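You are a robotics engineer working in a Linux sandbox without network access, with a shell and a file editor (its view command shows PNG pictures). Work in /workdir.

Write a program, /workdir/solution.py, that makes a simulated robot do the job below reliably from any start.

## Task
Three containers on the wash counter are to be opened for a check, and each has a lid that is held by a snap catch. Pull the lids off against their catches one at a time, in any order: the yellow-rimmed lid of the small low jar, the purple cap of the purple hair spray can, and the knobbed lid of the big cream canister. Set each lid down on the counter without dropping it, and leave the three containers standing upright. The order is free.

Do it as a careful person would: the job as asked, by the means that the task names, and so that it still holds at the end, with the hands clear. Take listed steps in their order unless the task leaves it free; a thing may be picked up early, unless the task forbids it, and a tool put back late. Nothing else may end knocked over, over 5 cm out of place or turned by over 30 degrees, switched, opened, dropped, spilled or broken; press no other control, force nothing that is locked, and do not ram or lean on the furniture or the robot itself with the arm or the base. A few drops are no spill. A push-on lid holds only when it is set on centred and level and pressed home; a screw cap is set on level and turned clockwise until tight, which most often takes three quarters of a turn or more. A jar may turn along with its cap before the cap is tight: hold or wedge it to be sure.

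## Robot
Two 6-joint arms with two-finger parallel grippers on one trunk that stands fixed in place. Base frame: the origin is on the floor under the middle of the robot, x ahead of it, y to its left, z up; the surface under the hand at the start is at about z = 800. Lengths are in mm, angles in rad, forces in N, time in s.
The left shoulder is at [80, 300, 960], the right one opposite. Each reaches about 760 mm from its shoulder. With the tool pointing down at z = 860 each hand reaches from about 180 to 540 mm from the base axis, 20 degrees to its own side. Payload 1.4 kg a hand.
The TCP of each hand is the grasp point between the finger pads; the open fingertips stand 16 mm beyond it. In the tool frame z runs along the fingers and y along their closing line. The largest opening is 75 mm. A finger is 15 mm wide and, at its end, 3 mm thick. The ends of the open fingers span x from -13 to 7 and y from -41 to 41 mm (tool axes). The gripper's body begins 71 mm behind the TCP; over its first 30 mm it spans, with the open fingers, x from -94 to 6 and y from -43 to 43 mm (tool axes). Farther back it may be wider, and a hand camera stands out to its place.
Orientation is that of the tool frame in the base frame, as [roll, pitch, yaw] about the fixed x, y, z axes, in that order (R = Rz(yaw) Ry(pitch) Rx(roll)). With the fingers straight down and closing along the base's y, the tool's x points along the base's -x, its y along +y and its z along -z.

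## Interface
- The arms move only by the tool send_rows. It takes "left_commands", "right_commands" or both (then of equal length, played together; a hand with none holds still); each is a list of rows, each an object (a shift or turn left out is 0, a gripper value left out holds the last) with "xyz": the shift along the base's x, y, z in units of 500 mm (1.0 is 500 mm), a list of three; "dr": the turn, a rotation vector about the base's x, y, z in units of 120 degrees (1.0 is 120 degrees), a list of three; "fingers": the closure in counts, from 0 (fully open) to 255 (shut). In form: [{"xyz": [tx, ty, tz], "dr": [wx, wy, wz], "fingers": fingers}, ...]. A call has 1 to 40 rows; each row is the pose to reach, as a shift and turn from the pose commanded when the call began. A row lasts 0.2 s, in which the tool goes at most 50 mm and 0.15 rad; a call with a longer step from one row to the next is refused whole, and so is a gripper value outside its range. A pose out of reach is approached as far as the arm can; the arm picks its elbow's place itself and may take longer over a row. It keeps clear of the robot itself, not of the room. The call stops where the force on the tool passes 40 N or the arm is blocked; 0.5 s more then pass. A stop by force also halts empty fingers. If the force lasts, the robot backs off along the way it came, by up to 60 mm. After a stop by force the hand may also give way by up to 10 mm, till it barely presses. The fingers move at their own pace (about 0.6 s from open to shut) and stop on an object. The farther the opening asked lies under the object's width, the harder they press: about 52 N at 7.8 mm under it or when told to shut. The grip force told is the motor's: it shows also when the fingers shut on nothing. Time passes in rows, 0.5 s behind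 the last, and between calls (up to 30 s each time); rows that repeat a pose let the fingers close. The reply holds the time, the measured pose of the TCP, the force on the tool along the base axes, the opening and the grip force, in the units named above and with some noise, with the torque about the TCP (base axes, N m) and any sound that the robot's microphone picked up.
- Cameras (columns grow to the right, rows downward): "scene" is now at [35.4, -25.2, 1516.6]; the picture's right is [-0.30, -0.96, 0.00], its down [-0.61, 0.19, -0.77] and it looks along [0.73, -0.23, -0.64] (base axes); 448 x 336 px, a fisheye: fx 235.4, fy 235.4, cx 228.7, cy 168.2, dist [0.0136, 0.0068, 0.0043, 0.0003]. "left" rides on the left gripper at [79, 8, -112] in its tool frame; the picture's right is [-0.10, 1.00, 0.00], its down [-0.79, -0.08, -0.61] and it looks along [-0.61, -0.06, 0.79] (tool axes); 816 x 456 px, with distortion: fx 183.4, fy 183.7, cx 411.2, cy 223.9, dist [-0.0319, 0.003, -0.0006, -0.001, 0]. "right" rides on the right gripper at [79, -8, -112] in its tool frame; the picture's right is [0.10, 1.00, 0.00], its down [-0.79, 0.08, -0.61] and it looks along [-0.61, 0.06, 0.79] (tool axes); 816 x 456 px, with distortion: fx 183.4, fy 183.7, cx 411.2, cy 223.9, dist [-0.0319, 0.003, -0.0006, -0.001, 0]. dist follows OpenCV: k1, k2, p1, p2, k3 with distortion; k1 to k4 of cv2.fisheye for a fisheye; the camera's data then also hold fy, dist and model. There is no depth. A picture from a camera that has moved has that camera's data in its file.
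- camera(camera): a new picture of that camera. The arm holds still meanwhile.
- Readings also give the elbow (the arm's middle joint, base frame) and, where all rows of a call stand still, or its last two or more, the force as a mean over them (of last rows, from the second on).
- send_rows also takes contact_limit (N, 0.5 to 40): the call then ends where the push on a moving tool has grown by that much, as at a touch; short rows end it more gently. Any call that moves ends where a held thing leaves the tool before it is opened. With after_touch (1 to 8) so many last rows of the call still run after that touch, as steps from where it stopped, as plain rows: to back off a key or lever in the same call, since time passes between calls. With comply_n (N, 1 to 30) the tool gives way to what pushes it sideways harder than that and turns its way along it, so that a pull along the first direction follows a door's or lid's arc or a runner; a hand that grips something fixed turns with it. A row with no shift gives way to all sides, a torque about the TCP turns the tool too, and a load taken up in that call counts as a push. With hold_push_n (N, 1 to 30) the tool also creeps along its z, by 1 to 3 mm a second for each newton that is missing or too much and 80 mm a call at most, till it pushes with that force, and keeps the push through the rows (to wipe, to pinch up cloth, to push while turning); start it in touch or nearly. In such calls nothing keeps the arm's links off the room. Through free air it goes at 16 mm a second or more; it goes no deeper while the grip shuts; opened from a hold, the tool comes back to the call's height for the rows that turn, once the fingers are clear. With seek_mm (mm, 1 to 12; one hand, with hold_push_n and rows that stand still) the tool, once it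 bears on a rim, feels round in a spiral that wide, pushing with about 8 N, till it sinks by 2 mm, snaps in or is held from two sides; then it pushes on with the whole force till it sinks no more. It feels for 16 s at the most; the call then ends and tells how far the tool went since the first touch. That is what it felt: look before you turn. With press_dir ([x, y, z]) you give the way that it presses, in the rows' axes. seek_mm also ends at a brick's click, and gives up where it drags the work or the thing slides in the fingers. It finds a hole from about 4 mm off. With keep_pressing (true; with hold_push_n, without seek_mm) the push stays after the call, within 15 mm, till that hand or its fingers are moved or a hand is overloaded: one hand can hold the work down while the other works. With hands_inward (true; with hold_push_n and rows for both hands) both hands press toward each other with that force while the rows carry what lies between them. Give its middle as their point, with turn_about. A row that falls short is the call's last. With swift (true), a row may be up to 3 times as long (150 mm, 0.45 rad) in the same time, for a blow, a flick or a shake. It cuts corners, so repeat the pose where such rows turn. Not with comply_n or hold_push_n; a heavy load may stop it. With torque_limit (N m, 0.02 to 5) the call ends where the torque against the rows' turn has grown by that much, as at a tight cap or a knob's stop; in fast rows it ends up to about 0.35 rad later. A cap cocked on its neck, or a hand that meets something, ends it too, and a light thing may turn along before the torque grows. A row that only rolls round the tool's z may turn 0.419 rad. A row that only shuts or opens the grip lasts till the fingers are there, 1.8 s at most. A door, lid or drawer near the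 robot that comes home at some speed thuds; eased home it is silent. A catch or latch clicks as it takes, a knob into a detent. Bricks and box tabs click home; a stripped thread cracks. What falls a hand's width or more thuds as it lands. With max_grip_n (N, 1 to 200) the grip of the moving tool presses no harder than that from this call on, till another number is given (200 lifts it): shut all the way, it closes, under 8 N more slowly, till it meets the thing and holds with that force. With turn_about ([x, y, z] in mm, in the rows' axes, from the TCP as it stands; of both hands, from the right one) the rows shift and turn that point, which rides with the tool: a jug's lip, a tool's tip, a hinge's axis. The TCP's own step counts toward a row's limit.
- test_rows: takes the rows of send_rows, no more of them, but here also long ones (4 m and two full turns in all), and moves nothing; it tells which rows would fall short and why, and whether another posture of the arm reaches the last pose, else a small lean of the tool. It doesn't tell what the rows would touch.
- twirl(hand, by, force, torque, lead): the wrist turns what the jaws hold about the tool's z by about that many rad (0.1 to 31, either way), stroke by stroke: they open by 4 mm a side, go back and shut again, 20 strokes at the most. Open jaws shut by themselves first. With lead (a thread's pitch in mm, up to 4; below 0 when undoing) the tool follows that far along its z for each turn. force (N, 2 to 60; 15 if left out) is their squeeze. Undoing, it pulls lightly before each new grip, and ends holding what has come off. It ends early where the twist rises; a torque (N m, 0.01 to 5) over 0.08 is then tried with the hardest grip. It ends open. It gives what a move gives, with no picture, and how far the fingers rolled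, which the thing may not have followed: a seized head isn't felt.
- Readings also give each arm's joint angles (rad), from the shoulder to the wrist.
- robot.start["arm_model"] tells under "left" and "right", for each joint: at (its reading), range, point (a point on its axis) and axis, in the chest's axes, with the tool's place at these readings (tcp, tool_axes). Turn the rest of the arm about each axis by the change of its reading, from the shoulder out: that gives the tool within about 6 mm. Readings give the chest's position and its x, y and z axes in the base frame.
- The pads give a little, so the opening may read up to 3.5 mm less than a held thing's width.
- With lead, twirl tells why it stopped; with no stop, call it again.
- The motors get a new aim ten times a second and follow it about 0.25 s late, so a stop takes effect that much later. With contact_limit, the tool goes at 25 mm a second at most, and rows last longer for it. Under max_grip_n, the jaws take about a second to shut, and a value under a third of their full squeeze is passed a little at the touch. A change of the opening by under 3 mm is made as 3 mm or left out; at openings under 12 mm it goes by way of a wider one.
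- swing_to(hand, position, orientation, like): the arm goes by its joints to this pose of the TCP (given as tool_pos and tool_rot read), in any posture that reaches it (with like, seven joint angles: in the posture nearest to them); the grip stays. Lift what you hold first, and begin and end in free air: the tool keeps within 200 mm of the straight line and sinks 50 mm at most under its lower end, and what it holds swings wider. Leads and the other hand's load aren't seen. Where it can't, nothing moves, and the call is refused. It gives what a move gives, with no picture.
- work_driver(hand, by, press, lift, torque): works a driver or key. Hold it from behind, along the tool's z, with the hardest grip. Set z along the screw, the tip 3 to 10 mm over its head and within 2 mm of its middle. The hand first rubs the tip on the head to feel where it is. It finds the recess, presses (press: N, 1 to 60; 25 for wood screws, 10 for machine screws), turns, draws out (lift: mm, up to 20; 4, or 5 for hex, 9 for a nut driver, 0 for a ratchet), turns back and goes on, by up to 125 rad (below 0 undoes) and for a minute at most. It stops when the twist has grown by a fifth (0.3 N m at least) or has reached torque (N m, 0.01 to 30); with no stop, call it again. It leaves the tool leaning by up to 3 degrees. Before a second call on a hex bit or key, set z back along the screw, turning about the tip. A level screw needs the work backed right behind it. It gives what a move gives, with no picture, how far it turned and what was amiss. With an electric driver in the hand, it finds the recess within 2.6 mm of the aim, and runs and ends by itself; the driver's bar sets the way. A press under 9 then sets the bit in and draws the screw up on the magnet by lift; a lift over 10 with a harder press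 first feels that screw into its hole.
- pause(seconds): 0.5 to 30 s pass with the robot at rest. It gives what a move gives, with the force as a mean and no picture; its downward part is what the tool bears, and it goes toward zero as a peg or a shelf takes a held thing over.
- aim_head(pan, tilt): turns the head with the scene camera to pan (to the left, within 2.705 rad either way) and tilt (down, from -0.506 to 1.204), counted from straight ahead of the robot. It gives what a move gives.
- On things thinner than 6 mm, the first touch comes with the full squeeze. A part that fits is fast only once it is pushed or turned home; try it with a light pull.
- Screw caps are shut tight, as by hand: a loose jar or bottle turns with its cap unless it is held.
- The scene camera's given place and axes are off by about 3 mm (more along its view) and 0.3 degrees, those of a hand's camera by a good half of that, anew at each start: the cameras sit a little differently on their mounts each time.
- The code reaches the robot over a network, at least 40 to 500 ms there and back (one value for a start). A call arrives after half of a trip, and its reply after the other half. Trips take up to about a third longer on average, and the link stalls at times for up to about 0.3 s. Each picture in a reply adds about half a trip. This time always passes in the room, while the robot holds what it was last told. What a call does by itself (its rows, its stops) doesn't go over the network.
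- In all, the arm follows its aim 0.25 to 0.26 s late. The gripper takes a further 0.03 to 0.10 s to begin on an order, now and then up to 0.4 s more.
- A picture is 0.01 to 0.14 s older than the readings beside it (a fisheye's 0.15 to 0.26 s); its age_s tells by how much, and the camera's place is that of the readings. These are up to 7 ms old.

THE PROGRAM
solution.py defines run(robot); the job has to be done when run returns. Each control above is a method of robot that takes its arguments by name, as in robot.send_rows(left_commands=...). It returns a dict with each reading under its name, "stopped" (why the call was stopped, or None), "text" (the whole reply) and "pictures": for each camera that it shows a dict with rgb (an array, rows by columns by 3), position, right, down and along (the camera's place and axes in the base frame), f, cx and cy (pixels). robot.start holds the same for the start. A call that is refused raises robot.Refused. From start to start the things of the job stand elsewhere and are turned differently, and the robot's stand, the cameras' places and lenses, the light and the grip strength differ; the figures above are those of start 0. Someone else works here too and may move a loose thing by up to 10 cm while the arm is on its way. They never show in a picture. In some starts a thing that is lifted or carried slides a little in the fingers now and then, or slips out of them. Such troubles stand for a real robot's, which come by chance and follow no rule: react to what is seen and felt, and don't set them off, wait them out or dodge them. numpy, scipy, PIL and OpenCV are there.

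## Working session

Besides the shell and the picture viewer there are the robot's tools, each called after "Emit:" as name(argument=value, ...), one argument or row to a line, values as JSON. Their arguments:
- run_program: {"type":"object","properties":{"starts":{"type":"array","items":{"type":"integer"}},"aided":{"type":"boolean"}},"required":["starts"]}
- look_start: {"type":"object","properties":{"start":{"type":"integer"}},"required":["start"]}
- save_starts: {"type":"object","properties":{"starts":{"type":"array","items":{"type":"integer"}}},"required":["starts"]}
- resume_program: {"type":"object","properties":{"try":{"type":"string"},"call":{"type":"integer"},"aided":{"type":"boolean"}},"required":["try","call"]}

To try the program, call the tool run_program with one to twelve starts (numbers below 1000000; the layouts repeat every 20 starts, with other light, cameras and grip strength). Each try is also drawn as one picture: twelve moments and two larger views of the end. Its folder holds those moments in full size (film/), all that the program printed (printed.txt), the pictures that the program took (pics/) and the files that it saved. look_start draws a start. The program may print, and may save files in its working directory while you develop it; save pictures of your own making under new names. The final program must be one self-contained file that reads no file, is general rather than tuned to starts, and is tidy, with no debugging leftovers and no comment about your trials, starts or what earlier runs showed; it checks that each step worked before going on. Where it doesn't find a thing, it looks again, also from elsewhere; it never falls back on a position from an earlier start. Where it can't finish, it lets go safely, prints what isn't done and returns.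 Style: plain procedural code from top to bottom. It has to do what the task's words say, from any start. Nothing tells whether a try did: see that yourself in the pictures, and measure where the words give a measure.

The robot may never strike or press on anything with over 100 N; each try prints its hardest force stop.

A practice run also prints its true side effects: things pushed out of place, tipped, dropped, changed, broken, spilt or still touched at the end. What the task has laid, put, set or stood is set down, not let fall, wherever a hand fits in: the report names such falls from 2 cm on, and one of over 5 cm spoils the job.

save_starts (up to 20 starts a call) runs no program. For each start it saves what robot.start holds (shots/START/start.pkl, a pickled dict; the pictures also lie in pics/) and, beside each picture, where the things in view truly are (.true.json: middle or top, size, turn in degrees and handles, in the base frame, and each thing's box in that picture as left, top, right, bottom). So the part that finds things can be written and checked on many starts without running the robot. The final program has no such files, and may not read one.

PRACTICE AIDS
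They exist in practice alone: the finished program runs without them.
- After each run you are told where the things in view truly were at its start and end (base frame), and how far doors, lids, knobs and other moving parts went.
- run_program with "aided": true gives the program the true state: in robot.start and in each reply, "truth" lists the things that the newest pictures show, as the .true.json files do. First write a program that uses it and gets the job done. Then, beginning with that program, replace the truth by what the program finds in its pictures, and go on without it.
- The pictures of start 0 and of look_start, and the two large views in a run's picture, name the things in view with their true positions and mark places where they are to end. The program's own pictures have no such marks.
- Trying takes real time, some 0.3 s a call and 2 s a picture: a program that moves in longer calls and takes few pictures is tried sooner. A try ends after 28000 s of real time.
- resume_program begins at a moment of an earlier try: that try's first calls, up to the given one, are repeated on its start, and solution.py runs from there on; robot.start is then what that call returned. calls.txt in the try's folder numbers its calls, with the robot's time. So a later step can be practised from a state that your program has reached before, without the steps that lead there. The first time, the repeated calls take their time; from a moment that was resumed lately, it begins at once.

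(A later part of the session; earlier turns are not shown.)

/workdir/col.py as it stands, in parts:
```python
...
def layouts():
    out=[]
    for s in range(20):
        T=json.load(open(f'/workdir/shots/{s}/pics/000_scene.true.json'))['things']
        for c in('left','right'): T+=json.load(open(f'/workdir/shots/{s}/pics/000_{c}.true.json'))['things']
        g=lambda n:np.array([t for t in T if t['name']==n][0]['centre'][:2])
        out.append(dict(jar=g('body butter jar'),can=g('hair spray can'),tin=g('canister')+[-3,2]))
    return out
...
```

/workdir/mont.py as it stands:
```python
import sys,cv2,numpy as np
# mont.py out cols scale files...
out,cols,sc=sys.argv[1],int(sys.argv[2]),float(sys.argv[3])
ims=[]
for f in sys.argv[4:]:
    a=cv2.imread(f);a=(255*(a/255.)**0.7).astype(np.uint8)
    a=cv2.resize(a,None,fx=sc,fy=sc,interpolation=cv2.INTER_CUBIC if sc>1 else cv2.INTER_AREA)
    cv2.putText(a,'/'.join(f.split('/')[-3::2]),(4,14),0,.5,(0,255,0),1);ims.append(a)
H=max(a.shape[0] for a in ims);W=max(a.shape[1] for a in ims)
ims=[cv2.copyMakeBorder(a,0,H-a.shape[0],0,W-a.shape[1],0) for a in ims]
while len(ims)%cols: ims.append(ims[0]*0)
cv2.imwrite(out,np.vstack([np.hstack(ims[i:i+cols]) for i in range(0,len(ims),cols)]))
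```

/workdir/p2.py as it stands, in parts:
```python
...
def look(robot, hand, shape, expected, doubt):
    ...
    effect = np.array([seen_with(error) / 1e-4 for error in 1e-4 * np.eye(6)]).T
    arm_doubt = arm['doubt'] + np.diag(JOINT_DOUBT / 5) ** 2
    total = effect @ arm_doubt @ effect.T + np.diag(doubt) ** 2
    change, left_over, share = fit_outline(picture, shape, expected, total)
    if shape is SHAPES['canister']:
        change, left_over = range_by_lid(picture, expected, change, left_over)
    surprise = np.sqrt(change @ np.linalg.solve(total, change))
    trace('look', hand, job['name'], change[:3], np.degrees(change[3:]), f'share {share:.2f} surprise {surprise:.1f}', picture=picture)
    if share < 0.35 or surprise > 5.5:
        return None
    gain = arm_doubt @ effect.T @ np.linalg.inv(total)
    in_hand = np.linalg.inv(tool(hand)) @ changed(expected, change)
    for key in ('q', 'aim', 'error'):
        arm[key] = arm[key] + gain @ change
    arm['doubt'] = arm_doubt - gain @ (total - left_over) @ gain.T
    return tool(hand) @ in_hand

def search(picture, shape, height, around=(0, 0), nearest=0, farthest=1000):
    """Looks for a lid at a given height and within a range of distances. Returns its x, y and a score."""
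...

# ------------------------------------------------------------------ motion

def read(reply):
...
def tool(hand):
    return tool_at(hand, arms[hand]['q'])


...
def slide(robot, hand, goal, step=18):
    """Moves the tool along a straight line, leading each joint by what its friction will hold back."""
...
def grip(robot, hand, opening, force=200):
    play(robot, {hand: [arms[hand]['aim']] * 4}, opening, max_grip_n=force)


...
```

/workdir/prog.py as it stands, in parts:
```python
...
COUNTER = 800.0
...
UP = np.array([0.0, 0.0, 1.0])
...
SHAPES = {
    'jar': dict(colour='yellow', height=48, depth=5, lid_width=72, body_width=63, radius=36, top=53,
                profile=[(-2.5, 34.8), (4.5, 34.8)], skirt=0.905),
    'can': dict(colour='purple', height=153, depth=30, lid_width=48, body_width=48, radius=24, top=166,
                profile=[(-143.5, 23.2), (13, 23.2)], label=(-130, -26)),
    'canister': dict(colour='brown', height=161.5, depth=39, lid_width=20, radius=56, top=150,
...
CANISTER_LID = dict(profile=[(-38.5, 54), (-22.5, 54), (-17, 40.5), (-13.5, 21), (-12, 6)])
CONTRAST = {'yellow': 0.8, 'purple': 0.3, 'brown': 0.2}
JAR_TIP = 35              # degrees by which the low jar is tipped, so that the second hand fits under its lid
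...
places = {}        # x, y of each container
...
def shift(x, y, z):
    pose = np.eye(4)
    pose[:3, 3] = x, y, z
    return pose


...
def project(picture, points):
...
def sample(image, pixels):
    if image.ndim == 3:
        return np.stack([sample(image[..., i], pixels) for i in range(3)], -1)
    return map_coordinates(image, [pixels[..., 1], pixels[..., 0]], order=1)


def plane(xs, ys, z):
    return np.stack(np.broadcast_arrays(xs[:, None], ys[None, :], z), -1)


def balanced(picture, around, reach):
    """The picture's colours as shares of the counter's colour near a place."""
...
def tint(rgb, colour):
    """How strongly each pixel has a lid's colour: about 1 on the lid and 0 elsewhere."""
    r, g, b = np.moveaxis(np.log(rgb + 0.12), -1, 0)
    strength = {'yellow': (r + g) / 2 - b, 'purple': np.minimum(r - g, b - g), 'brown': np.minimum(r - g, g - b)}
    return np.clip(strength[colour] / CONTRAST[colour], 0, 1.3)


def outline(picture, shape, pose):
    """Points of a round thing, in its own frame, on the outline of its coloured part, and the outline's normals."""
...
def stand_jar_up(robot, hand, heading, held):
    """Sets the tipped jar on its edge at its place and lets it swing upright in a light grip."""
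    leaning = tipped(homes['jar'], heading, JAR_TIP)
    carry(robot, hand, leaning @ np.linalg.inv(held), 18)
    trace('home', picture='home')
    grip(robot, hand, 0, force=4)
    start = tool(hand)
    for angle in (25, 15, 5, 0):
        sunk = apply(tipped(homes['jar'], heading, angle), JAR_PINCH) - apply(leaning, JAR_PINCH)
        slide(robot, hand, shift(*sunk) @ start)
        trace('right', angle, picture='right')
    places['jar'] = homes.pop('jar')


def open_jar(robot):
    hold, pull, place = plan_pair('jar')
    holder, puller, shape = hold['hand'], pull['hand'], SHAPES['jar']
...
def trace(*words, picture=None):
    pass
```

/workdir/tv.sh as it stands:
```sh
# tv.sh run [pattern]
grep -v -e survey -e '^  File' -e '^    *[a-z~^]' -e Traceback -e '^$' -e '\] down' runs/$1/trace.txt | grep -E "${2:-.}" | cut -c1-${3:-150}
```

```bash
cd /workdir; cat > stats.py <<'E'
import glob,sys,re,numpy as np
from collections import defaultdict
S=defaultdict(list)
for r in sorted(sum((glob.glob(f'runs/{p}*') for p in sys.argv[1:]),[])):
    name=None;lastpull=None;nl=defaultdict(int);down=None
    for l in open(r+'/trace.txt'):
        w=l.split()
        if len(w)<2: continue
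        if w[1]=='look':
            name=w[3];nl[name]+=1;m=re.search(r'share (\S+) surprise (\S+)',l);S[f'share {name} {nl[name]}'].append((-float(m[1]),r[9:]));S[f'surprise {name} {nl[name]}'].append((float(m[2]),r[9:]))
        if w[1]=='settled' and nl[name]%2==0: S[f'settled {name} {nl[name]}'].append((float(w[3]),r[9:]))
        if w[1]=='pull': lastpull=int(w[2])
        if w[1]=='off': S['force '+name].append((lastpull,r[9:]));S['rise '+name].append((-float(w[2]),r[9:]))
        if w[1]=='down': down=float(w[3])
        if w[1]=='landed': S['land '+name].append((down,r[9:]));S['land- '+name].append((-down,r[9:]))
        if w[1]=='take': S[f'gap {name} {nl[name]}'].append((float(w[3]),r[9:]));S[f'gap- {name} {nl[name]}'].append((-float(w[3]),r[9:]))
        if w[1]=='route': S['route z'].append((max(p[2] for p in eval(l[l.index('[['):])[1:-1]),r[9:])) if '[[' in l else None;S['route n'].append((int(w[2]),r[9:]))
        if 'SETBACK' in l or w[0]=='#' and 'pop' not in l: print(r,l[:150].rstrip())
for k in sorted(S):
    v=sorted(S[k],reverse=True);print(f'{k:22s} n={len(v):3d} median {np.median([x[0] for x in v]):7.2f} worst',' '.join(f'{a}@{b[5:]}' for a,b in v[:3]))
E
python stats.py 027_start5 029
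```

```text
runs/027_start5004    # 147 241.7 send_rows ["right hand out of reach, approached as far as the arm can: row 18 (row 18: the arm would meet the robot's body; short by 23
runs/027_start5004 [147] SETBACK the right arm did not arrive
force can              n= 23 median    4.00 worst 6@5005 5@5018 5@5015
force canister         n= 23 median    2.00 worst 5@5010 4@5011 4@5006Traceback (most recent call last):
  File "/workdir/stats.py", line 20, in <module>
    v=sorted(S[k],reverse=True);print(f'{k:22s} n={len(v):3d} median {np.median([x[0] for x in v]):7.2f} worst',' '.join(f'{a}@{b[5:]}' for a,b in v[:3]))
TypeError: '<' not supported between instances of 'NoneType' and 'int'
```

```bash
cd /workdir; sed -i 's/name=None;lastpull=None/name=None;lastpull=0/' stats.py; python stats.py 027_start5 029
```

```text
runs/027_start5004    # 147 241.7 send_rows ["right hand out of reach, approached as far as the arm can: row 18 (row 18: the arm would meet the robot's body; short by 23
runs/027_start5004 [147] SETBACK the right arm did not arrive
force can              n= 23 median    4.00 worst 6@5005 5@5018 5@5015
force canister         n= 23 median    2.00 worst 5@5010 4@5011 4@5006
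force jar              n= 23 median    4.00 worst 9@5007 5@5017 5@5009
gap can 2              n= 23 median   47.00 worst 47.5@5001 47.2@90210 47.2@5019
gap can 4              n= 23 median   46.80 worst 46.9@5018 46.9@5011 46.9@5009
gap canister 2         n= 23 median   19.70 worst 20.0@5015 19.9@61234 19.9@5016
gap jar 2              n= 23 median   70.70 worst 71.0@5010 70.9@90210 70.9@5019
gap jar 4              n= 23 median   60.80 worst 61.8@61234 61.3@5018 61.3@5000
gap- can 2             n= 23 median  -47.00 worst -46.8@5013 -46.8@5005 -46.9@5016
gap- can 4             n= 23 median  -46.80 worst -46.1@90210 -46.2@5010 -46.2@5002
gap- canister 2        n= 23 median  -19.70 worst -19.4@5019 -19.5@77777 -19.5@5018
gap- jar 2             n= 23 median  -70.70 worst -69.8@5007 -70.0@5011 -70.0@5000
gap- jar 4             n= 23 median  -60.80 worst -60.1@77777 -60.2@5007 -60.4@5012
land can               n= 53 median   -0.30 worst 5.2@90210 4.5@5019 3.6@5010
land canister          n= 23 median    0.70 worst 3.6@5016 3.6@5006 2.7@5001
land jar               n= 41 median    0.00 worst 3.3@5018 3.0@5003 2.8@5011
land- can              n= 53 median    0.30 worst 5.8@5004 4.3@5002 4.1@5006
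land- canister         n= 23 median   -0.70 worst 4.8@5004 4.6@5018 3.4@5012
land- jar              n= 41 median    0.00 worst 7.5@5004 5.2@61234 4.8@77777
rise can               n= 23 median  -49.30 worst -46.1@5005 -47.8@5000 -48.1@5016
rise canister          n= 23 median  -54.90 worst -52.1@5003 -53.2@5007 -53.8@5013
rise jar               n= 23 median  -24.10 worst -21.1@5015 -21.3@5008 -21.9@77777
route n                n=143 median  101.00 worst 118@5010 118@5005 101@90210
route z                n= 71 median 1018.00 worst 1203.0@77777 1197.0@5015 1180.0@90210
settled can 2          n= 23 median    1.10 worst 1.4@5019 1.4@5009 1.3@5017
settled can 4          n= 23 median    0.80 worst 1.3@5016 1.3@5010 1.2@5013
settled canister 2     n= 23 median    1.10 worst 1.5@90210 1.5@5017 1.5@5009
settled jar 2          n= 23 median    1.10 worst 1.5@5017 1.5@5014 1.5@5004
settled jar 4          n= 23 median    1.00 worst 1.5@5016 1.4@5017 1.4@5013
share can 1            n= 23 median   -0.73 worst -0.56@5011 -0.63@5012 -0.63@5008
share can 2            n= 23 median   -0.70 worst -0.61@5011 -0.63@5004 -0.65@5000
share can 3            n= 23 median   -0.58 worst -0.43@5014 -0.45@61234 -0.45@5018
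share can 4            n= 23 median   -0.50 worst -0.41@5018 -0.42@61234 -0.44@5014
share canister 1       n= 23 median   -0.86 worst -0.84@5015 -0.84@5009 -0.84@5000
share canister 2       n= 23 median   -0.86 worst -0.76@5001 -0.78@5007 -0.85@5009
share jar 1            n= 23 median   -1.00 worst -0.98@5019 -0.98@5013 -0.99@5014
share jar 2            n= 23 median   -0.99 worst -0.95@5014 -0.95@5012 -0.96@5018
share jar 3            n= 23 median   -0.64 worst -0.52@5014 -0.57@5005 -0.59@5011
share jar 4            n= 23 median   -0.66 worst -0.51@5014 -0.51@5005 -0.58@5011
surprise can 1         n= 23 median    2.20 worst 3.6@77777 3.2@5017 3.1@5012
surprise can 2         n= 23 median    0.60 worst 1.8@61234 1.6@5014 1.0@5005
surprise can 3         n= 23 median    1.40 worst 2.5@77777 2.3@5017 2.0@5009
surprise can 4         n= 23 median    0.70 worst 1.6@5014 1.3@5000 1.1@5015
surprise canister 1    n= 23 median    1.20 worst 3.3@61234 2.2@5004 2.0@5002
surprise canister 2    n= 23 median    0.70 worst 1.0@5016 1.0@5012 0.9@90210
surprise jar 1         n= 23 median    1.50 worst 3.1@77777 2.7@61234 2.5@5000
surprise jar 2         n= 23 median    0.80 worst 1.5@5017 1.4@77777 1.2@5010
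surprise jar 3         n= 23 median    1.10 worst 2.3@5002 1.8@5014 1.7@77777
surprise jar 4         n= 23 median    0.60 worst 1.2@5016 0.9@5004 0.8@5018
```

```bash
cd /workdir; for r in 029_start5018 029_start5014; do grep -E "look \w+ can " runs/$r/trace.txt | cut -c1-120; done; f=""; for r in 029_start5018 029_start5014; do for n in $(grep -E "look \w+ can " runs/$r/trace.txt | tail -2 | sed 's/\[\([0-9]*\)\].*/\1/'); do f="$f runs/$r/fit_$(printf %03d $n).png"; done; done; echo $f; python mont.py a.png 4 1 $f; python -c "
import cv2;print(cv2.imread('a.png').shape)"
```

```text
[65] look left can [ 8.6 -1.4 -4.9] [1.1 0. ] share 0.77 surprise 1.4 
[67] look left can [-0.5  1.4  0.1] [-0.2 -0.2] share 0.70 surprise 0.3 
[73] look right can [-2.7  1.6  1.8] [ 0.2 -0.2] share 0.45 surprise 0.6 
[76] look right can [ 1.6 -0.2  1.4] [-0.2  0.3] share 0.41 surprise 0.6 
[63] look left can [  1.   -7.1 -12.7] [ 1.7 -1.1] share 0.64 surprise 2.4 
[66] look left can [-2.6  8.4 -3.7] [-0.1  0.2] share 0.69 surprise 1.6 
[71] look right can [-1.7  1.2 -4.7] [-0.6  0.3] share 0.43 surprise 1.0 
[73] look right can [ 3.  -6.7  3. ] [-0.7 -1. ] share 0.44 surprise 1.6 
runs/029_start5018/fit_073.png runs/029_start5018/fit_076.png runs/029_start5014/fit_071.png runs/029_start5014/fit_073.png
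(300, 1200, 3)
```

View /workdir/a.png

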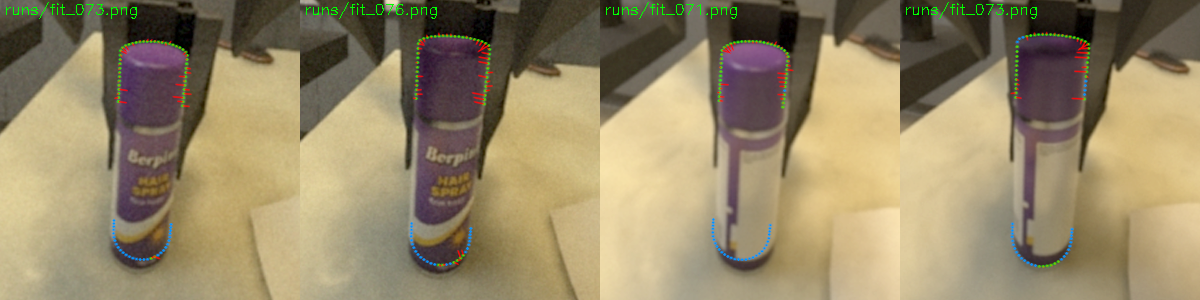

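```bash
cd /workdir; sed -i 's/if share < 0.35 or/if share < 0.27 or/' p2.py; cat p1.py p2.py p3.py > prog.py; python - <<'E'
import json,glob
f=glob.glob('shots/0/pics/*scene*.true.json')[0];d=json.load(open(f));d=d if isinstance(d,list) else d.get('things',d);print(d[0])
E
grep -n "tilt'\]" dev.py
```

```text
{'name': 'body butter jar', 'centre': [450.0, -50.0, 825.0], 'size': [64.0, 64.0, 49.0], 'yaw': -90.0, 'tilt': 0, 'foot_top_z': [800.0, 849.0], 'box': [190, 248, 209, 260]}
30:        T=s.things();print('      truth',*[f"{n} {np.array(T[n]['centre'])} {T[n]['tilt']}°" for n in names if n in T])
47:                extra=' ~ '+' '.join(f"{n} {np.array(T[n]['centre']).astype(int).tolist()} {T[n]['tilt']}°" for n in T if n in spy.focus)
```

```bash
cd /workdir; sed -i "47s/{T\[n\]\['tilt'\]}°/{T[n]['tilt']}° y{T[n]['yaw']:.0f}/" dev.py; sed -n 47p dev.py
```

```text
                extra=' ~ '+' '.join(f"{n} {np.array(T[n]['centre']).astype(int).tolist()} {T[n]['tilt']}° y{T[n]['yaw']:.0f}" for n in T if n in spy.focus)
```

Emit:
run_program(
  starts=[5011],
  aided=true,
)

```text
start 5011: the program ran to its end; ended at 212 s after 154 calls; force stops 0; side effects: none; picture: runs/030_start5011/film.png
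truly, at the start (base frame, mm): body butter jar middle [450.0, -150.0, 825.0], turned -90.0 degrees; hair spray can middle [521.0, 10.0, 877.0], turned -13.0 degrees; canister middle [557.0, -292.0, 869.0], turned -91.0 degrees; lid middle [450.0, -150.0, 848.0], turned -90.0 degrees; lid middle [554.0, -290.0, 945.0], turned -91.0 degrees; top left vanity drawer middle [550.0, 310.0, 678.0], slid to 0.0 (shut 0.0, open 465.0); lid middle [521.0, 10.0, 944.0], turned -13.0 degrees; towel middle [697.0, -165.0, 841.0], its own corners [[591.0, 17.0, 806.0], [584.0, -342.0, 814.0], [806.0, -345.0, 834.0], [806.0, 20.0, 832.0]], 45% lying open; hairbrush middle [676.0, 463.0, 820.0], turned -42.0 degrees; second left vanity drawer middle [550.0, 310.0, 547.0], slid to 0.0 (shut 0.0, open 465.0); top right vanity drawer middle [550.0, -604.0, 678.0], slid to 0.0 (shut 0.0, open 465.0)
truly, at the end (base frame, mm): body butter jar middle [443.0, -145.0, 825.0], turned -106.0 degrees; hair spray can middle [519.0, 9.0, 877.0], turned -13.0 degrees; canister middle [556.0, -292.0, 870.0], turned -91.0 degrees; lid middle [459.0, -388.0, 822.0], turned -103.0 degrees; lid middle [395.0, -247.0, 805.0], turned -119.0 degrees; lid middle [436.0, -37.0, 821.0], turned -87.0 degrees; top left vanity drawer middle [550.0, 310.0, 678.0], slid to 0.0 (shut 0.0, open 465.0); hairbrush middle [676.0, 463.0, 820.0], turned -42.0 degrees
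truly, parts that move: top left vanity drawer slides from 0 (shut) to 465 (open) mm: 0 at the start, 0 to 0 on the way, 0 at the end; second left vanity drawer slides from 0 (shut) to 465 (open) mm: 0 at the start, 0 to 0 on the way, 0 at the end; top right vanity drawer slides from 0 (shut) to 465 (open) mm: 0 at the start, 0 to 0 on the way, 0 at the end; pop-up plug slides from 0 (shut) to 11 (open) mm: -0 at the start, -0 to -0 on the way, -0 at the end; second right vanity drawer slides from 0 (shut) to 465 (open) mm: 0 at the start, 0 to 0 on the way, 0 at the end
The lid of the jar is off and lies on the counter.
The lid of the can is off and lies on the counter.
The lid of the canister is off and lies on the counter.
```

```bash
cd /workdir; ./tv.sh 030_start5011 | head -48
```

```text
cwd /workdir/runs/030_start5011 []
[2] edge 325.0 
[7] edge 325.0 
[7] plan can left -90 0 aside [0. 0.] pull 80 53 apart 16 room 50 50 
[7] plan jar left -50 None aside [-50.  50.] pull 40 25 apart 12 room 50 31 
[9] moved can 1 
[10] look right jar [-6.1  4.3 -5. ] [0.6 1.5] share 1.00 surprise 0.6 
[11] settled right 2.1 
[12] look right jar [ 2.4 -0.7  0.1] [ 0.5 -0.3] share 0.99 surprise 0.6 
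[15] settled right 1.4 
[17] take right 70.0  ~ jar [450, -148, 825] 0° y-88 rim [450, -148, 848] 0° y-88
[21] tipped  ~ jar [410, -115, 839] 35° y-93 rim [419, -125, 858] 35° y-93
[23] moved can 1 
[24] look left jar [-6.7 -3.7  1.8] [-1.4  1.9] share 0.61 surprise 1.1 
[25] settled left 2.0 
[26] look left jar [-1.3  0.2  0.2] [-0.8  1.2] share 0.56 surprise 0.6 
[28] settled left 1.2 
[30] take left 60.9  ~ jar [409, -115, 838] 35° y-93 rim [418, -126, 857] 35° y-93
[32] pull 1 rise -0.8  ~ jar [408, -115, 837] 35° y-93 rim [417, -125, 857] 35° y-93
[34] pull 2 rise -2.1  ~ jar [408, -114, 836] 35° y-93 rim [417, -125, 855] 35° y-93
[36] pull 3 rise -1.9  ~ jar [408, -114, 836] 35° y-93 rim [418, -125, 855] 35° y-93
   # 37 51.2 send_rows ['heard: pop']
[38] pull 4 rise 8.7  ~ jar [409, -114, 836] 35° y-93 rim [428, -124, 864] 36° y-93
[40] off 23.4  ~ jar [409, -114, 836] 35° y-93 rim [426, -137, 876] 35° y-93
[42] spot [ 400. -250.] 
[42] route 101 7 [[434.0, -147.0, 888.0], [434.0, -210.0, 1122.0], [396.0, -252.0, 861.0]] 
[43] above 
[51] landed  ~ jar [409, -114, 836] 35° y-93 rim [396, -248, 808] 1° y-119
[57] lifted  ~ jar [403, -107, 836] 38° y-94 rim [395, -247, 805] 0° y-119
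[59] carried  ~ jar [455, -159, 839] 37° y-93 rim [395, -247, 805] 0° y-119
[65] landed  ~ jar [461, -163, 836] 35° y-91 rim [395, -247, 805] 0° y-119
[66] home  ~ jar [461, -163, 836] 35° y-91 rim [395, -247, 805] 0° y-119
[69] right 25  ~ jar [461, -164, 836] 33° y-91 rim [395, -247, 805] 0° y-119
[71] right 15  ~ jar [461, -163, 835] 31° y-91 rim [395, -247, 805] 0° y-119
[73] right 5  ~ jar [461, -163, 835] 31° y-91 rim [395, -247, 805] 0° y-119
[75] right 0  ~ jar [461, -163, 835] 31° y-90 rim [395, -247, 805] 0° y-119
[78] route 101 83 [[418.0, -106.0, 866.0], [408.0, 4.0, 884.0], [290.0, 390.0, 1010.0]] 
[80] edge 325.0 
[80] lid jar 0 5 [ 400.5 -246. ] 0.73 [ 400. -250.] 
[81] edge 325.0 
[81] plan can left -90 0 aside [0. 0.] pull 80 53 apart 16 room 50 50 
[83] moved can 0 
[83] moved canister 1 
[84] look left can [ 2.5 -1.4 -7.2] [1.5 0.2] share 0.60 surprise 1.0 
[85] settled left 1.1 
[86] look left can [-1.3  1.4 -0.1] [-0.2 -0.3] share 0.65 surprise 0.4 
[87] settled left 1.2 
[89] take left 47.3  ~ can [520, 10, 877] 0° y-13 cap [520, 10, 944] 0° y-13
```

```bash
cd /workdir; cat > t7.py <<'E'
import pickle,numpy as np,glob,re,sys
np.set_printoptions(precision=1,suppress=True,linewidth=170)
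for r in sorted(sum((glob.glob(f'runs/{p}*') for p in sys.argv[1:]),[])):
    L=pickle.load(open(r+'/log.pkl','rb'));T=open(r+'/trace.txt').read()
    hand=re.search(r'plan jar (\w+)',T)[1]
    i0=int(re.search(r'\[(\d+)\] home',T)[1]);idx=[int(m) for m in re.findall(r'\[(\d+)\] right',T)]
    def rd(i):
        while hand+'_tool_pos' not in L[i][2]: i-=1
        return L[i][2]
    z0=rd(i0)[hand+'_tool_pos'][2]
    print(r[5:],hand,'dz',np.array([rd(i)[hand+'_tool_pos'][2]-z0 for i in idx]),'grip',rd(i0)[hand+'_grip_force'],[rd(i)[hand+'_grip_force'] for i in (idx[0],idx[-1])],'gap',rd(i0)[hand+'_finger_gap'],[rd(i)[hand+'_finger_gap'] for i in (idx[0],idx[-1])])
E
python t7.py 027_start5 029 030
```

```text
027_start5000 right dz [ -5.5  -9.8 -10.7 -11.4] grip 51.7 [5.2, 4.9] gap 61.0 [61.6, 61.6]
027_start5001 left dz [  0.2  -0.4  -6.  -16.3] grip 55.8 [8.1, 5.0] gap 60.5 [61.0, 61.0]
027_start5002 right dz [ -2.4  -3.  -13.3 -13.7] grip 60.2 [6.8, 6.0] gap 60.5 [60.9, 60.9]
027_start5003 right dz [-5.1 -8.7 -9.  -9.5] grip 51.5 [5.8, 4.3] gap 61.0 [61.4, 61.4]
027_start5004 right dz [-5.4 -8.2 -8.3 -8.1] grip 51.6 [5.3, 5.5] gap 61.0 [61.6, 61.6]
027_start5005 right dz [ -5.7  -8.4 -11.7 -12.3] grip 53.7 [5.6, 4.5] gap 60.5 [61.0, 60.8]
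027_start5006 right dz [ -5.1  -8.5 -11.  -11.5] grip 52.3 [6.0, 5.1] gap 60.5 [61.1, 61.0]
027_start5007 left dz [-7.2 -7.7 -7.9 -9.3] grip 49.6 [6.8, 6.7] gap 60.2 [60.8, 60.8]
027_start5008 left dz [ -2.   -9.8 -14.3 -14.5] grip 59.2 [5.9, 4.0] gap 61.2 [61.8, 61.5]
027_start5009 right dz [ -1.7 -10.3 -12.7 -13.2] grip 53.4 [5.8, 5.2] gap 61.2 [61.6, 61.6]
027_start5010 right dz [ -2.3 -10.5 -11.  -11.1] grip 57.9 [6.1, 6.6] gap 60.9 [61.6, 61.6]
029_start5011 left dz [ 0.  -0.9 -2.5 -2.8] grip 51.9 [7.5, 7.4] gap 60.9 [61.4, 61.4]
029_start5012 right dz [-4.  -9.3 -9.4 -9.5] grip 57.9 [7.0, 6.7] gap 60.4 [61.2, 60.8]
029_start5013 right dz [ -0.6  -5.2 -14.5 -14.5] grip 57.5 [8.5, 6.1] gap 60.5 [60.8, 60.8]
029_start5014 left dz [ -0.7  -4.8 -13.7 -13.8] grip 50.6 [7.8, 3.2] gap 61.2 [61.9, 61.4]
029_start5015 right dz [ -4.   -9.4 -12.  -12.2] grip 52.9 [6.0, 4.8] gap 60.8 [61.3, 61.0]
029_start5016 right dz [ -0.9  -2.2 -11.2 -14.3] grip 53.3 [8.3, 5.2] gap 60.7 [61.2, 61.2]
029_start5017 right dz [ -5.9 -11.  -11.4 -11.8] grip 50.9 [5.0, 4.2] gap 60.6 [61.1, 61.1]
029_start5018 left dz [ -9.1  -9.6  -9.7 -10.2] grip 53.6 [5.9, 6.1] gap 61.3 [61.9, 61.9]
029_start5019 left dz [ -4.8 -12.6 -13.3 -13.5] grip 50.8 [5.3, 5.5] gap 61.2 [61.9, 61.9]
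029_start61234 left dz [ -3.8  -4.5 -12.6 -13.3] grip 50.0 [4.2, 3.9] gap 61.8 [61.5, 61.4]
029_start77777 right dz [ -4.4 -10.  -10.7 -11.1] grip 51.0 [5.6, 5.8] gap 60.1 [60.6, 60.8]
029_start90210 right dz [ -4.4 -10.3 -10.7 -11.3] grip 58.0 [6.6, 5.7] gap 60.8 [61.6, 61.6]
030_start5011 left dz [ 0.2 -0.3 -1.8 -2. ] grip 51.9 [7.5, 7.7] gap 60.9 [61.6, 61.6]
```

```bash
cd /workdir; python - <<'E'
s=open('p3.py').read()
s=s.replace("grip(robot, hand, 0, force=4)","grip(robot, hand, 0, force=2)")
s=s.replace("""        trace('right', angle, picture='right')
""","""        trace('right', angle, picture='right')
    for deeper in (8, 16, 24):
        if start[2, 3] - tool(hand)[2, 3] < 7:
            slide(robot, hand, shift(*(sunk - deeper * UP)) @ start)
            trace('right', -deeper, picture='right')
""")
open('p3.py','w').write(s)
E
cat p1.py p2.py p3.py > prog.py; python build.py
```

```text
1073 lines
```

Emit:
run_program(
  starts=[5011,5016],
  aided=true,
)

```text
start 5011: the program ran to its end; ended at 210 s after 153 calls; force stops 0; side effects: none; picture: runs/031_start5011/film.png
truly, at the start (base frame, mm): body butter jar middle [450.0, -150.0, 825.0], turned -90.0 degrees; hair spray can middle [521.0, 10.0, 877.0], turned -13.0 degrees; canister middle [557.0, -292.0, 869.0], turned -91.0 degrees; lid middle [450.0, -150.0, 848.0], turned -90.0 degrees; lid middle [554.0, -290.0, 945.0], turned -91.0 degrees; top left vanity drawer middle [550.0, 310.0, 678.0], slid to 0.0 (shut 0.0, open 465.0); lid middle [521.0, 10.0, 944.0], turned -13.0 degrees; towel middle [697.0, -165.0, 841.0], its own corners [[591.0, 17.0, 806.0], [584.0, -342.0, 814.0], [806.0, -345.0, 834.0], [806.0, 20.0, 832.0]], 45% lying open; hairbrush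 middle [676.0, 463.0, 820.0], turned -42.0 degrees; second left vanity drawer middle [550.0, 310.0, 547.0], slid to 0.0 (shut 0.0, open 465.0); top right vanity drawer middle [550.0, -604.0, 678.0], slid to 0.0 (shut 0.0, open 465.0)
truly, at the end (base frame, mm): body butter jar middle [454.0, -159.0, 825.0], turned -89.0 degrees; hair spray can middle [520.0, 10.0, 877.0], turned -13.0 degrees; canister middle [556.0, -291.0, 870.0], turned -91.0 degrees; lid middle [460.0, -390.0, 822.0], turned -102.0 degrees; lid middle [395.0, -248.0, 805.0], turned -119.0 degrees; top left vanity drawer middle [550.0, 310.0, 678.0], slid to 0.0 (shut 0.0, open 465.0); lid middle [441.0, -34.0, 821.0], turned -87.0 degrees; hairbrush middle [676.0, 463.0, 820.0], turned -42.0 degrees
truly, parts that move: top left vanity drawer slides from 0 (shut) to 465 (open) mm: 0 at the start, 0 to 0 on the way, 0 at the end; second left vanity drawer slides from 0 (shut) to 465 (open) mm: 0 at the start, 0 to 0 on the way, 0 at the end; top right vanity drawer slides from 0 (shut) to 465 (open) mm: 0 at the start, 0 to 0 on the way, 0 at the end; pop-up plug slides from 0 (shut) to 11 (open) mm: -0 at the start, -0 to -0 on the way, -0 at the end; second right vanity drawer slides from 0 (shut) to 465 (open) mm: 0 at the start, 0 to 0 on the way, 0 at the end
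The lid of the jar is off and lies on the counter.
The lid of the can is off and lies on the counter.
The lid of the canister is off and lies on the counter.

start 5016: the program ran to its end; ended at 261 s after 171 calls; force stops 0; side effects: none; picture: runs/031_start5016/film.png
truly, at the start (base frame, mm): body butter jar middle [450.0, -50.0, 825.0], turned -90.0 degrees; hair spray can middle [478.0, 264.0, 877.0], turned -31.0 degrees; canister middle [557.0, -192.0, 869.0], turned -91.0 degrees; lid middle [478.0, 264.0, 944.0], turned -31.0 degrees; lid middle [554.0, -190.0, 945.0], turned -91.0 degrees; lid middle [450.0, -50.0, 848.0], turned -90.0 degrees; top right vanity drawer middle [550.0, -504.0, 678.0], slid to 0.0 (shut 0.0, open 465.0); top left vanity drawer middle [550.0, 410.0, 678.0], slid to 0.0 (shut 0.0, open 465.0); towel middle [697.0, -65.0, 841.0], its own corners [[591.0, 117.0, 806.0], [584.0, -242.0, 814.0], [806.0, -245.0, 834.0], [806.0, 120.0, 832.0]], 45% lying open; cleaning cloth middle [785.0, -432.0, 815.0], its own corners [[728.0, -424.0, 822.0], [812.0, -446.0, 834.0], [846.0, -363.0, 804.0], [765.0, -357.0, 813.0]], 41% lying open; second right vanity drawer middle [550.0, -504.0, 547.0], slid to 0.0 (shut 0.0, open 465.0); second left vanity drawer middle [550.0, 410.0, 547.0], slid to 0.0 (shut 0.0, open 465.0)
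truly, at the end (base frame, mm): body butter jar middle [456.0, -48.0, 825.0], turned -93.0 degrees; hair spray can middle [480.0, 263.0, 877.0], turned -32.0 degrees; canister middle [557.0, -192.0, 870.0], turned -91.0 degrees; lid middle [424.0, -171.0, 822.0], turned -80.0 degrees; lid middle [422.0, 61.0, 805.0], turned -56.0 degrees; top left vanity drawer middle [550.0, 410.0, 678.0], slid to 0.0 (shut 0.0, open 465.0); lid middle [380.0, -9.0, 821.0], turned -98.0 degrees; top right vanity drawer middle [550.0, -504.0, 678.0], slid to 0.0 (shut 0.0, open 465.0)
truly, parts that move: top right vanity drawer slides from 0 (shut) to 465 (open) mm: 0 at the start, 0 to 0 on the way, 0 at the end; top left vanity drawer slides from 0 (shut) to 465 (open) mm: 0 at the start, 0 to 0 on the way, 0 at the end; second right vanity drawer slides from 0 (shut) to 465 (open) mm: 0 at the start, 0 to 0 on the way, 0 at the end; second left vanity drawer slides from 0 (shut) to 465 (open) mm: 0 at the start, 0 to 0 on the way, 0 at the end; pop-up plug slides from 0 (shut) to 11 (open) mm: -0 at the start, -0 to -0 on the way, -0 at the end
The lid of the jar is off and lies on the counter.
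The lid of the can is off and lies on the counter.
The lid of the canister is off and lies on the counter.
```

```bash
cd /workdir; python t7.py 031; for r in 031_start5011 031_start5016; do ./tv.sh $r "home|\] right" 70; done
```

```text
031_start5011 left dz [ -1.1  -5.6 -11.2 -13.4] grip 50.0 [5.0, 4.1] gap 61.2 [61.6, 61.4]
031_start5016 right dz [ -1.3 -10.  -13.8 -14. ] grip 53.1 [5.4, 4.1] gap 61.0 [61.5, 61.4]
[63] home  ~ jar [460, -165, 836] 34° y-92 rim [395, -248, 805] 0° y-1
[66] right 25  ~ jar [458, -163, 835] 29° y-91 rim [395, -248, 805] 0°
[68] right 15  ~ jar [456, -161, 831] 16° y-90 rim [395, -248, 805] 0°
[70] right 5  ~ jar [454, -159, 826] 3° y-89 rim [395, -248, 805] 0° y
[72] right 0  ~ jar [454, -159, 825] 1° y-89 rim [395, -248, 805] 0° y
[57] home  ~ jar [464, -40, 836] 35° y-86 rim [422, 61, 805] 0° y-56
[60] right 25  ~ jar [463, -42, 835] 32° y-87 rim [422, 61, 805] 0° y-
[62] right 15  ~ jar [457, -47, 829] 10° y-92 rim [422, 61, 805] 0° y-
[64] right 5  ~ jar [455, -48, 826] 3° y-93 rim [422, 61, 805] 0° y-56
[66] right 0  ~ jar [456, -48, 826] 3° y-93 rim [422, 61, 805] 0° y-56
```

```bash
cd /workdir; cat > t8.py <<'E'
import pickle,numpy as np,glob,cv2,sys
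from prog import *
from col import layouts
np.set_printoptions(precision=2,suppress=True,linewidth=170)
LY=layouts();D=[]
for r in sorted(glob.glob('runs/027_start5*')+glob.glob('runs/029_*')+glob.glob('runs/025_*')):
    L=pickle.load(open(r+'/log.pkl','rb'));s=int(r.split('start')[1])
    D.append((s,[x for x in L if x[0]=='camera'][-1][2]['pictures']['scene']))
pickle.dump(D,open('ends.pkl','wb'))
ims=[]
for s,pic in D[:6]+D[-6:]:
    L=LY[s%20];c=project(pic,np.r_[L['jar']+[40,20],850]).astype(int)
    ims.append(cv2.resize(pic['rgb'][c[1]-50:c[1]+45,c[0]-90:c[0]+90],None,fx=2.6,fy=2.6,interpolation=cv2.INTER_CUBIC))
cv2.imwrite('a.png',np.vstack([np.hstack(ims[i:i+3]) for i in range(0,12,3)])[...,::-1])
E
python t8.py
```

```text
(no output)
```

View /workdir/a.png

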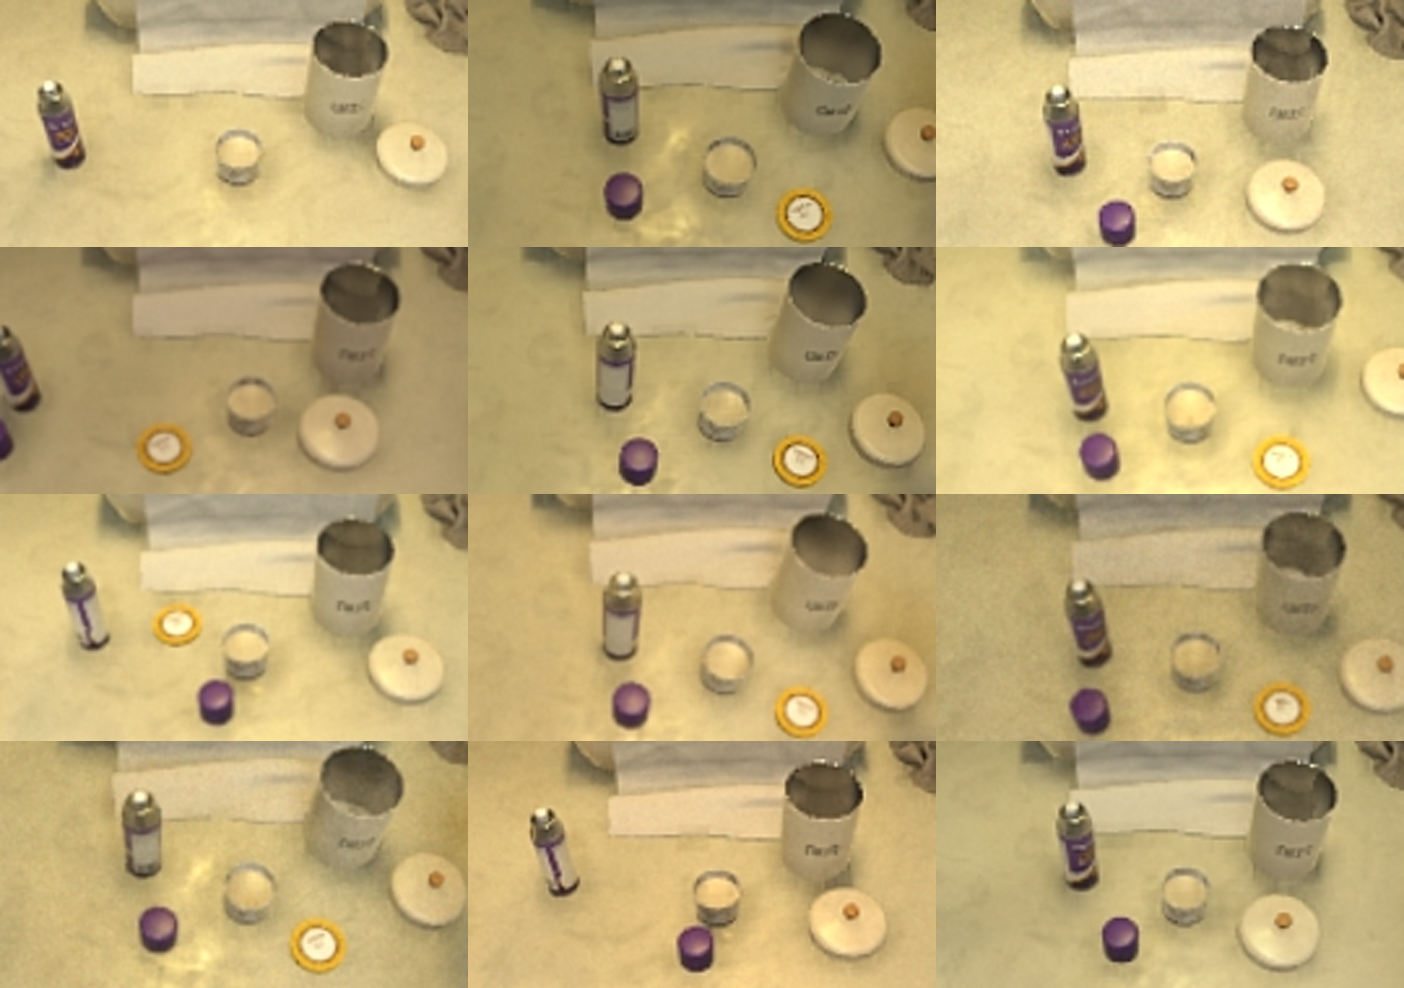

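```bash
cd /workdir; cat > t9.py <<'E'
import pickle,numpy as np,glob,cv2,sys,time
from prog import *
from col import layouts
np.set_printoptions(precision=2,suppress=True,linewidth=170)
LY=layouts();D=pickle.load(open('ends.pkl','rb'))
OPEN={'jar':dict(profile=[(2,32),(48,32)]),'can':dict(profile=[(2,24),(122,24),(145,10)]),'canister':dict(profile=[(137,55),(138,55)])}
def f(pic,n,place,a,b,k):
    rgb=balanced(pic,(520,0),250);g=np.log(rgb[...,0]+rgb[...,1]+0.05)
    span=np.arange(-110,111,4.0);cells=plane(place[0]+span,place[1]+span,COUNTER).reshape(-1,3)
    pts,nr=outline(pic,OPEN[n],shift(*place,COUNTER));pts,nr=pts[::3],nr[::3]
    px=project(pic,cells[:,None]+pts)
    c=np.tanh(k*(sample(g,px+b*nr)-sample(g,px-a*nr)))
    col=sample(np.maximum(tint(rgb,'purple'),tint(rgb,'yellow')),px-2*nr).mean(1) if n!='can' else 0
    return cells[:,:2]-place,c.mean(1)-c.std(1)-col
for a,b,k in ((1,2,8),(1,2.5,15),(1.5,2.5,8),(0.5,2,10)):
  for n in SHAPES:
    T=[];F=[];O=[];t=time.time()
    for s,pic in D:
        if s==4325 or s==4321 and n=='jar': continue
        d,sc=f(pic,n,LY[s%20][{'canister':'tin'}.get(n,n)],a,b,k);r=np.linalg.norm(d,axis=1)
        T.append(sc[r<28].max());F.append(sc[r>45].max());O.append(d[r<28][sc[r<28].argmax()])
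    print((a,b,k),n,'true',np.percentile(T,[0,10,50]),'false',np.percentile(F,[50,90,100]),'off',np.mean(O,0),np.std(O,0),round((time.time()-t)/len(D),2))
E
python t9.py
```

```text
(1, 2, 8) jar true [0.04 0.27 0.42] false [0.1  0.16 0.21] off [7.82 3.33] [7.7  7.15] 0.04
(1, 2, 8) can true [0.27 0.55 0.66] false [0.13 0.36 0.45] off [-3.06 -0.47] [5.68 3.63] 0.03
(1, 2, 8) canister true [0.19 0.26 0.47] false [0.21 0.24 0.28] off [3.29 0.71] [5.63 3.32] 0.03
(1, 2.5, 15) jar true [-0.    0.3   0.52] false [0.26 0.36 0.39] off [6.36 2.97] [7.65 7.3 ] 0.03
(1, 2.5, 15) can true [0.41 0.71 0.85] false [0.27 0.53 0.71] off [-4.59 -0.35] [6.35 3.77] 0.02
(1, 2.5, 15) canister true [0.25 0.29 0.51] false [0.37 0.39 0.5 ] off [2.24 1.76] [6.36 4.11] 0.03
(1.5, 2.5, 8) jar true [-0.03  0.21  0.38] false [0.16 0.23 0.3 ] off [8.55 3.09] [7.42 7.25] 0.03
(1.5, 2.5, 8) can true [0.37 0.72 0.82] false [0.19 0.42 0.57] off [-3.76  0.12] [5.06 3.79] 0.02
(1.5, 2.5, 8) canister true [0.25 0.51 0.71] false [0.26 0.29 0.35] off [4.   0.94] [3.91 3.26] 0.03
(0.5, 2, 10) jar true [0.12 0.31 0.45] false [0.09 0.17 0.2 ] off [7.09 3.58] [7.58 7.37] 0.03
(0.5, 2, 10) can true [0.19 0.44 0.59] false [0.12 0.32 0.46] off [-1.41 -0.24] [5.99 3.78] 0.03
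(0.5, 2, 10) canister true [0.09 0.13 0.19] false [0.22 0.27 0.31] off [-0.82  2.47] [8.76 5.38] 0.03
```

```bash
cd /workdir; cat > t10.py <<'E'
exec(open('t9.py').read().split('def f(')[0])
def f(pic,n,place,a,b,k,w):
    rgb=balanced(pic,(520,0),250);g=np.log(rgb[...,0]+rgb[...,1]+0.05)
    span=np.arange(-110,111,3.0);cells=plane(place[0]+span,place[1]+span,COUNTER).reshape(-1,3)
    pts,nr=outline(pic,OPEN[n],shift(*place,COUNTER));pts,nr=pts[::3],nr[::3]
    px=project(pic,cells[:,None]+pts)
    c=np.tanh(k*(sample(g,px+b*nr)-sample(g,px-a*nr)))
    col=sample(np.maximum(tint(rgb,'purple'),tint(rgb,'yellow')),px-2*nr).mean(1) if n!='can' else 0
    return cells[:,:2]-place,c.mean(1)-w*c.std(1)-col
for prof in (0,1):
 if prof: OPEN['canister']=dict(profile=[(134,51),(135,51)]);OPEN['jar']=dict(profile=[(4,30),(48,30)])
 for a,b,k,w in ((1,2,8,1),(1,2,8,0.5),(1,2,5,0.5)):
  for n in SHAPES:
    if prof and n=='can': continue
    T=[];F=[];S=[]
    for s,pic in D:
        if s==4325 or s==4321 and n=='jar': continue
        d,sc=f(pic,n,LY[s%20][{'canister':'tin'}.get(n,n)],a,b,k,w);r=np.linalg.norm(d,axis=1)
        T.append(sc[r<35].max());F.append(sc[r>50].max());S.append(s)
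    o=np.argsort(T)[:3]
    print(prof,(a,b,k,w),n,'true',np.percentile(T,[0,10,50]),'false',np.percentile(F,[50,90,100]),'min margin %.2f'%min(np.array(T)-F),[S[i] for i in o])
E
python t10.py
```

```text
0 (1, 2, 8, 1) jar true [0.04 0.28 0.43] false [0.1  0.17 0.2 ] min margin 0.02 [316, 320, 5016]
0 (1, 2, 8, 1) can true [0.25 0.57 0.7 ] false [0.08 0.35 0.46] min margin 0.20 [5009, 5012, 5002]
0 (1, 2, 8, 1) canister true [0.21 0.29 0.48] false [0.21 0.24 0.28] min margin 0.00 [319, 5019, 5002]
0 (1, 2, 8, 0.5) jar true [0.3  0.49 0.58] false [0.22 0.3  0.39] min margin 0.11 [316, 320, 5016]
0 (1, 2, 8, 0.5) can true [0.46 0.7  0.79] false [0.28 0.53 0.61] min margin 0.17 [5009, 5012, 5002]
0 (1, 2, 8, 0.5) canister true [0.42 0.48 0.65] false [0.38 0.42 0.45] min margin 0.05 [319, 5019, 61234]
0 (1, 2, 5, 0.5) jar true [0.26 0.41 0.46] false [0.14 0.2  0.33] min margin 0.14 [316, 5016, 320]
0 (1, 2, 5, 0.5) can true [0.39 0.59 0.68] false [0.25 0.43 0.51] min margin 0.16 [5009, 5012, 5017]
0 (1, 2, 5, 0.5) canister true [0.35 0.4  0.55] false [0.27 0.3  0.34] min margin 0.09 [319, 5019, 61234]
1 (1, 2, 8, 1) jar true [-0.04  0.14  0.28] false [0.11 0.17 0.2 ] min margin -0.10 [316, 320, 5016]
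1 (1, 2, 8, 1) canister true [0.72 0.81 0.91] false [0.18 0.21 0.23] min margin 0.51 [5019, 5005, 319]
1 (1, 2, 8, 0.5) jar true [0.2  0.38 0.48] false [0.25 0.3  0.37] min margin -0.01 [316, 320, 5016]
1 (1, 2, 8, 0.5) canister true [0.81 0.87 0.93] false [0.35 0.38 0.41] min margin 0.44 [5019, 5005, 319]
1 (1, 2, 5, 0.5) jar true [0.19 0.32 0.39] false [0.15 0.21 0.3 ] min margin 0.05 [316, 320, 5016]
1 (1, 2, 5, 0.5) canister true [0.73 0.8  0.85] false [0.25 0.28 0.3 ] min margin 0.46 [5019, 5005, 319]
```

```bash
cd /workdir; python - <<'E'
s=open('p1.py').read()
s=s.replace("""CONTRAST = {""","""OPENED = {   # what looks darker than its surroundings on an open container, as (height over the counter, radius)
    'jar': dict(profile=[(2, 32.5), (48, 32.5)]),
    'can': dict(profile=[(2, 24), (122, 24), (145, 10)]),
    'canister': dict(profile=[(134, 51)]),
}
CONTRAST = {""")
open('p1.py','w').write(s)
s=open('p2.py').read()
s=s.replace('''# ------------------------------------------------------------------ motion
''','''def stands_open(picture, name):
    """Whether a head picture shows an open container upright near its place. The place is updated."""
    rgb, span = balanced(picture, (520, 0), 250), np.arange(-110, 111, 3.0)
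    light = np.log(rgb[..., :2].sum(2) + 0.05) + (3 * tint(rgb, 'purple') if name == 'jar' else 0)
    cells = plane(places[name][0] + span, places[name][1] + span, COUNTER).reshape(-1, 3)
    points, normals = outline(picture, OPENED[name], shift(*places[name], COUNTER))
    pixels = project(picture, cells[:, None] + points)
    contrast = np.tanh(5 * (sample(light, pixels + 2 * normals) - sample(light, pixels - normals)))
    distance = np.linalg.norm(cells[:, :2] - places[name], axis=1)
    score = contrast.mean(1) - contrast.std(1) / 2 - distance / 1000
    best = np.argmax(score)
    trace('open', name, cells[best, :2] - places[name], score[best].round(2))
    if score[best] > 0.28 and distance[best] > 25:
        places[name] = cells[best, :2]
    return score[best] > 0.2


# ------------------------------------------------------------------ motion
''')
open('p2.py','w').write(s)
E
cat p1.py p2.py p3.py > prog.py; cat > t11.py <<'E'
import pickle,numpy as np,prog
from prog import *
from col import layouts
np.set_printoptions(precision=2,suppress=True,linewidth=170)
LY=layouts();D=pickle.load(open('ends.pkl','rb'));rng=np.random.default_rng(0);last=[]
prog.trace=lambda *a: last.append(a)
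for n in SHAPES:
  for off in (0,70,100):
    E=[];S=[]
    for s,pic in D:
        if s==4325 or s==4321 and n=='jar': continue
        true=np.array(LY[s%20][{'canister':'tin'}.get(n,n)],float);a=rng.random()*6.3
        places[n]=true+off*np.array([np.cos(a),np.sin(a)]);stands_open(pic,n);E.append(np.linalg.norm(places[n]-true));S.append(last[-1][3])
    print(n,off,'err',np.sort(E)[-5:],'score',np.sort(S)[:5])
E
python t11.py
```

```text
jar 0 err [0. 0. 0. 0. 0.] score [0.22 0.25 0.3  0.35 0.36]
jar 70 err [22.87 70.   70.   70.   70.  ] score [0.16 0.2  0.24 0.28 0.29]
jar 100 err [100. 100. 100. 100. 100.] score [0.14 0.16 0.2  0.23 0.26]
can 0 err [0. 0. 0. 0. 0.] score [0.39 0.51 0.57 0.57 0.58]
can 70 err [ 9.31  9.63  9.77 10.83 12.16] score [0.35 0.44 0.49 0.52 0.52]
can 100 err [10.68 11.11 11.95 12.79 15.02] score [0.31 0.43 0.46 0.47 0.49]
canister 0 err [0. 0. 0. 0. 0.] score [0.79 0.82 0.84 0.84 0.85]
canister 70 err [14.01 14.15 15.17 15.86 17.34] score [0.72 0.76 0.77 0.77 0.78]
canister 100 err [13.49 13.94 14.01 15.03 15.74] score [0.68 0.71 0.74 0.74 0.75]
```

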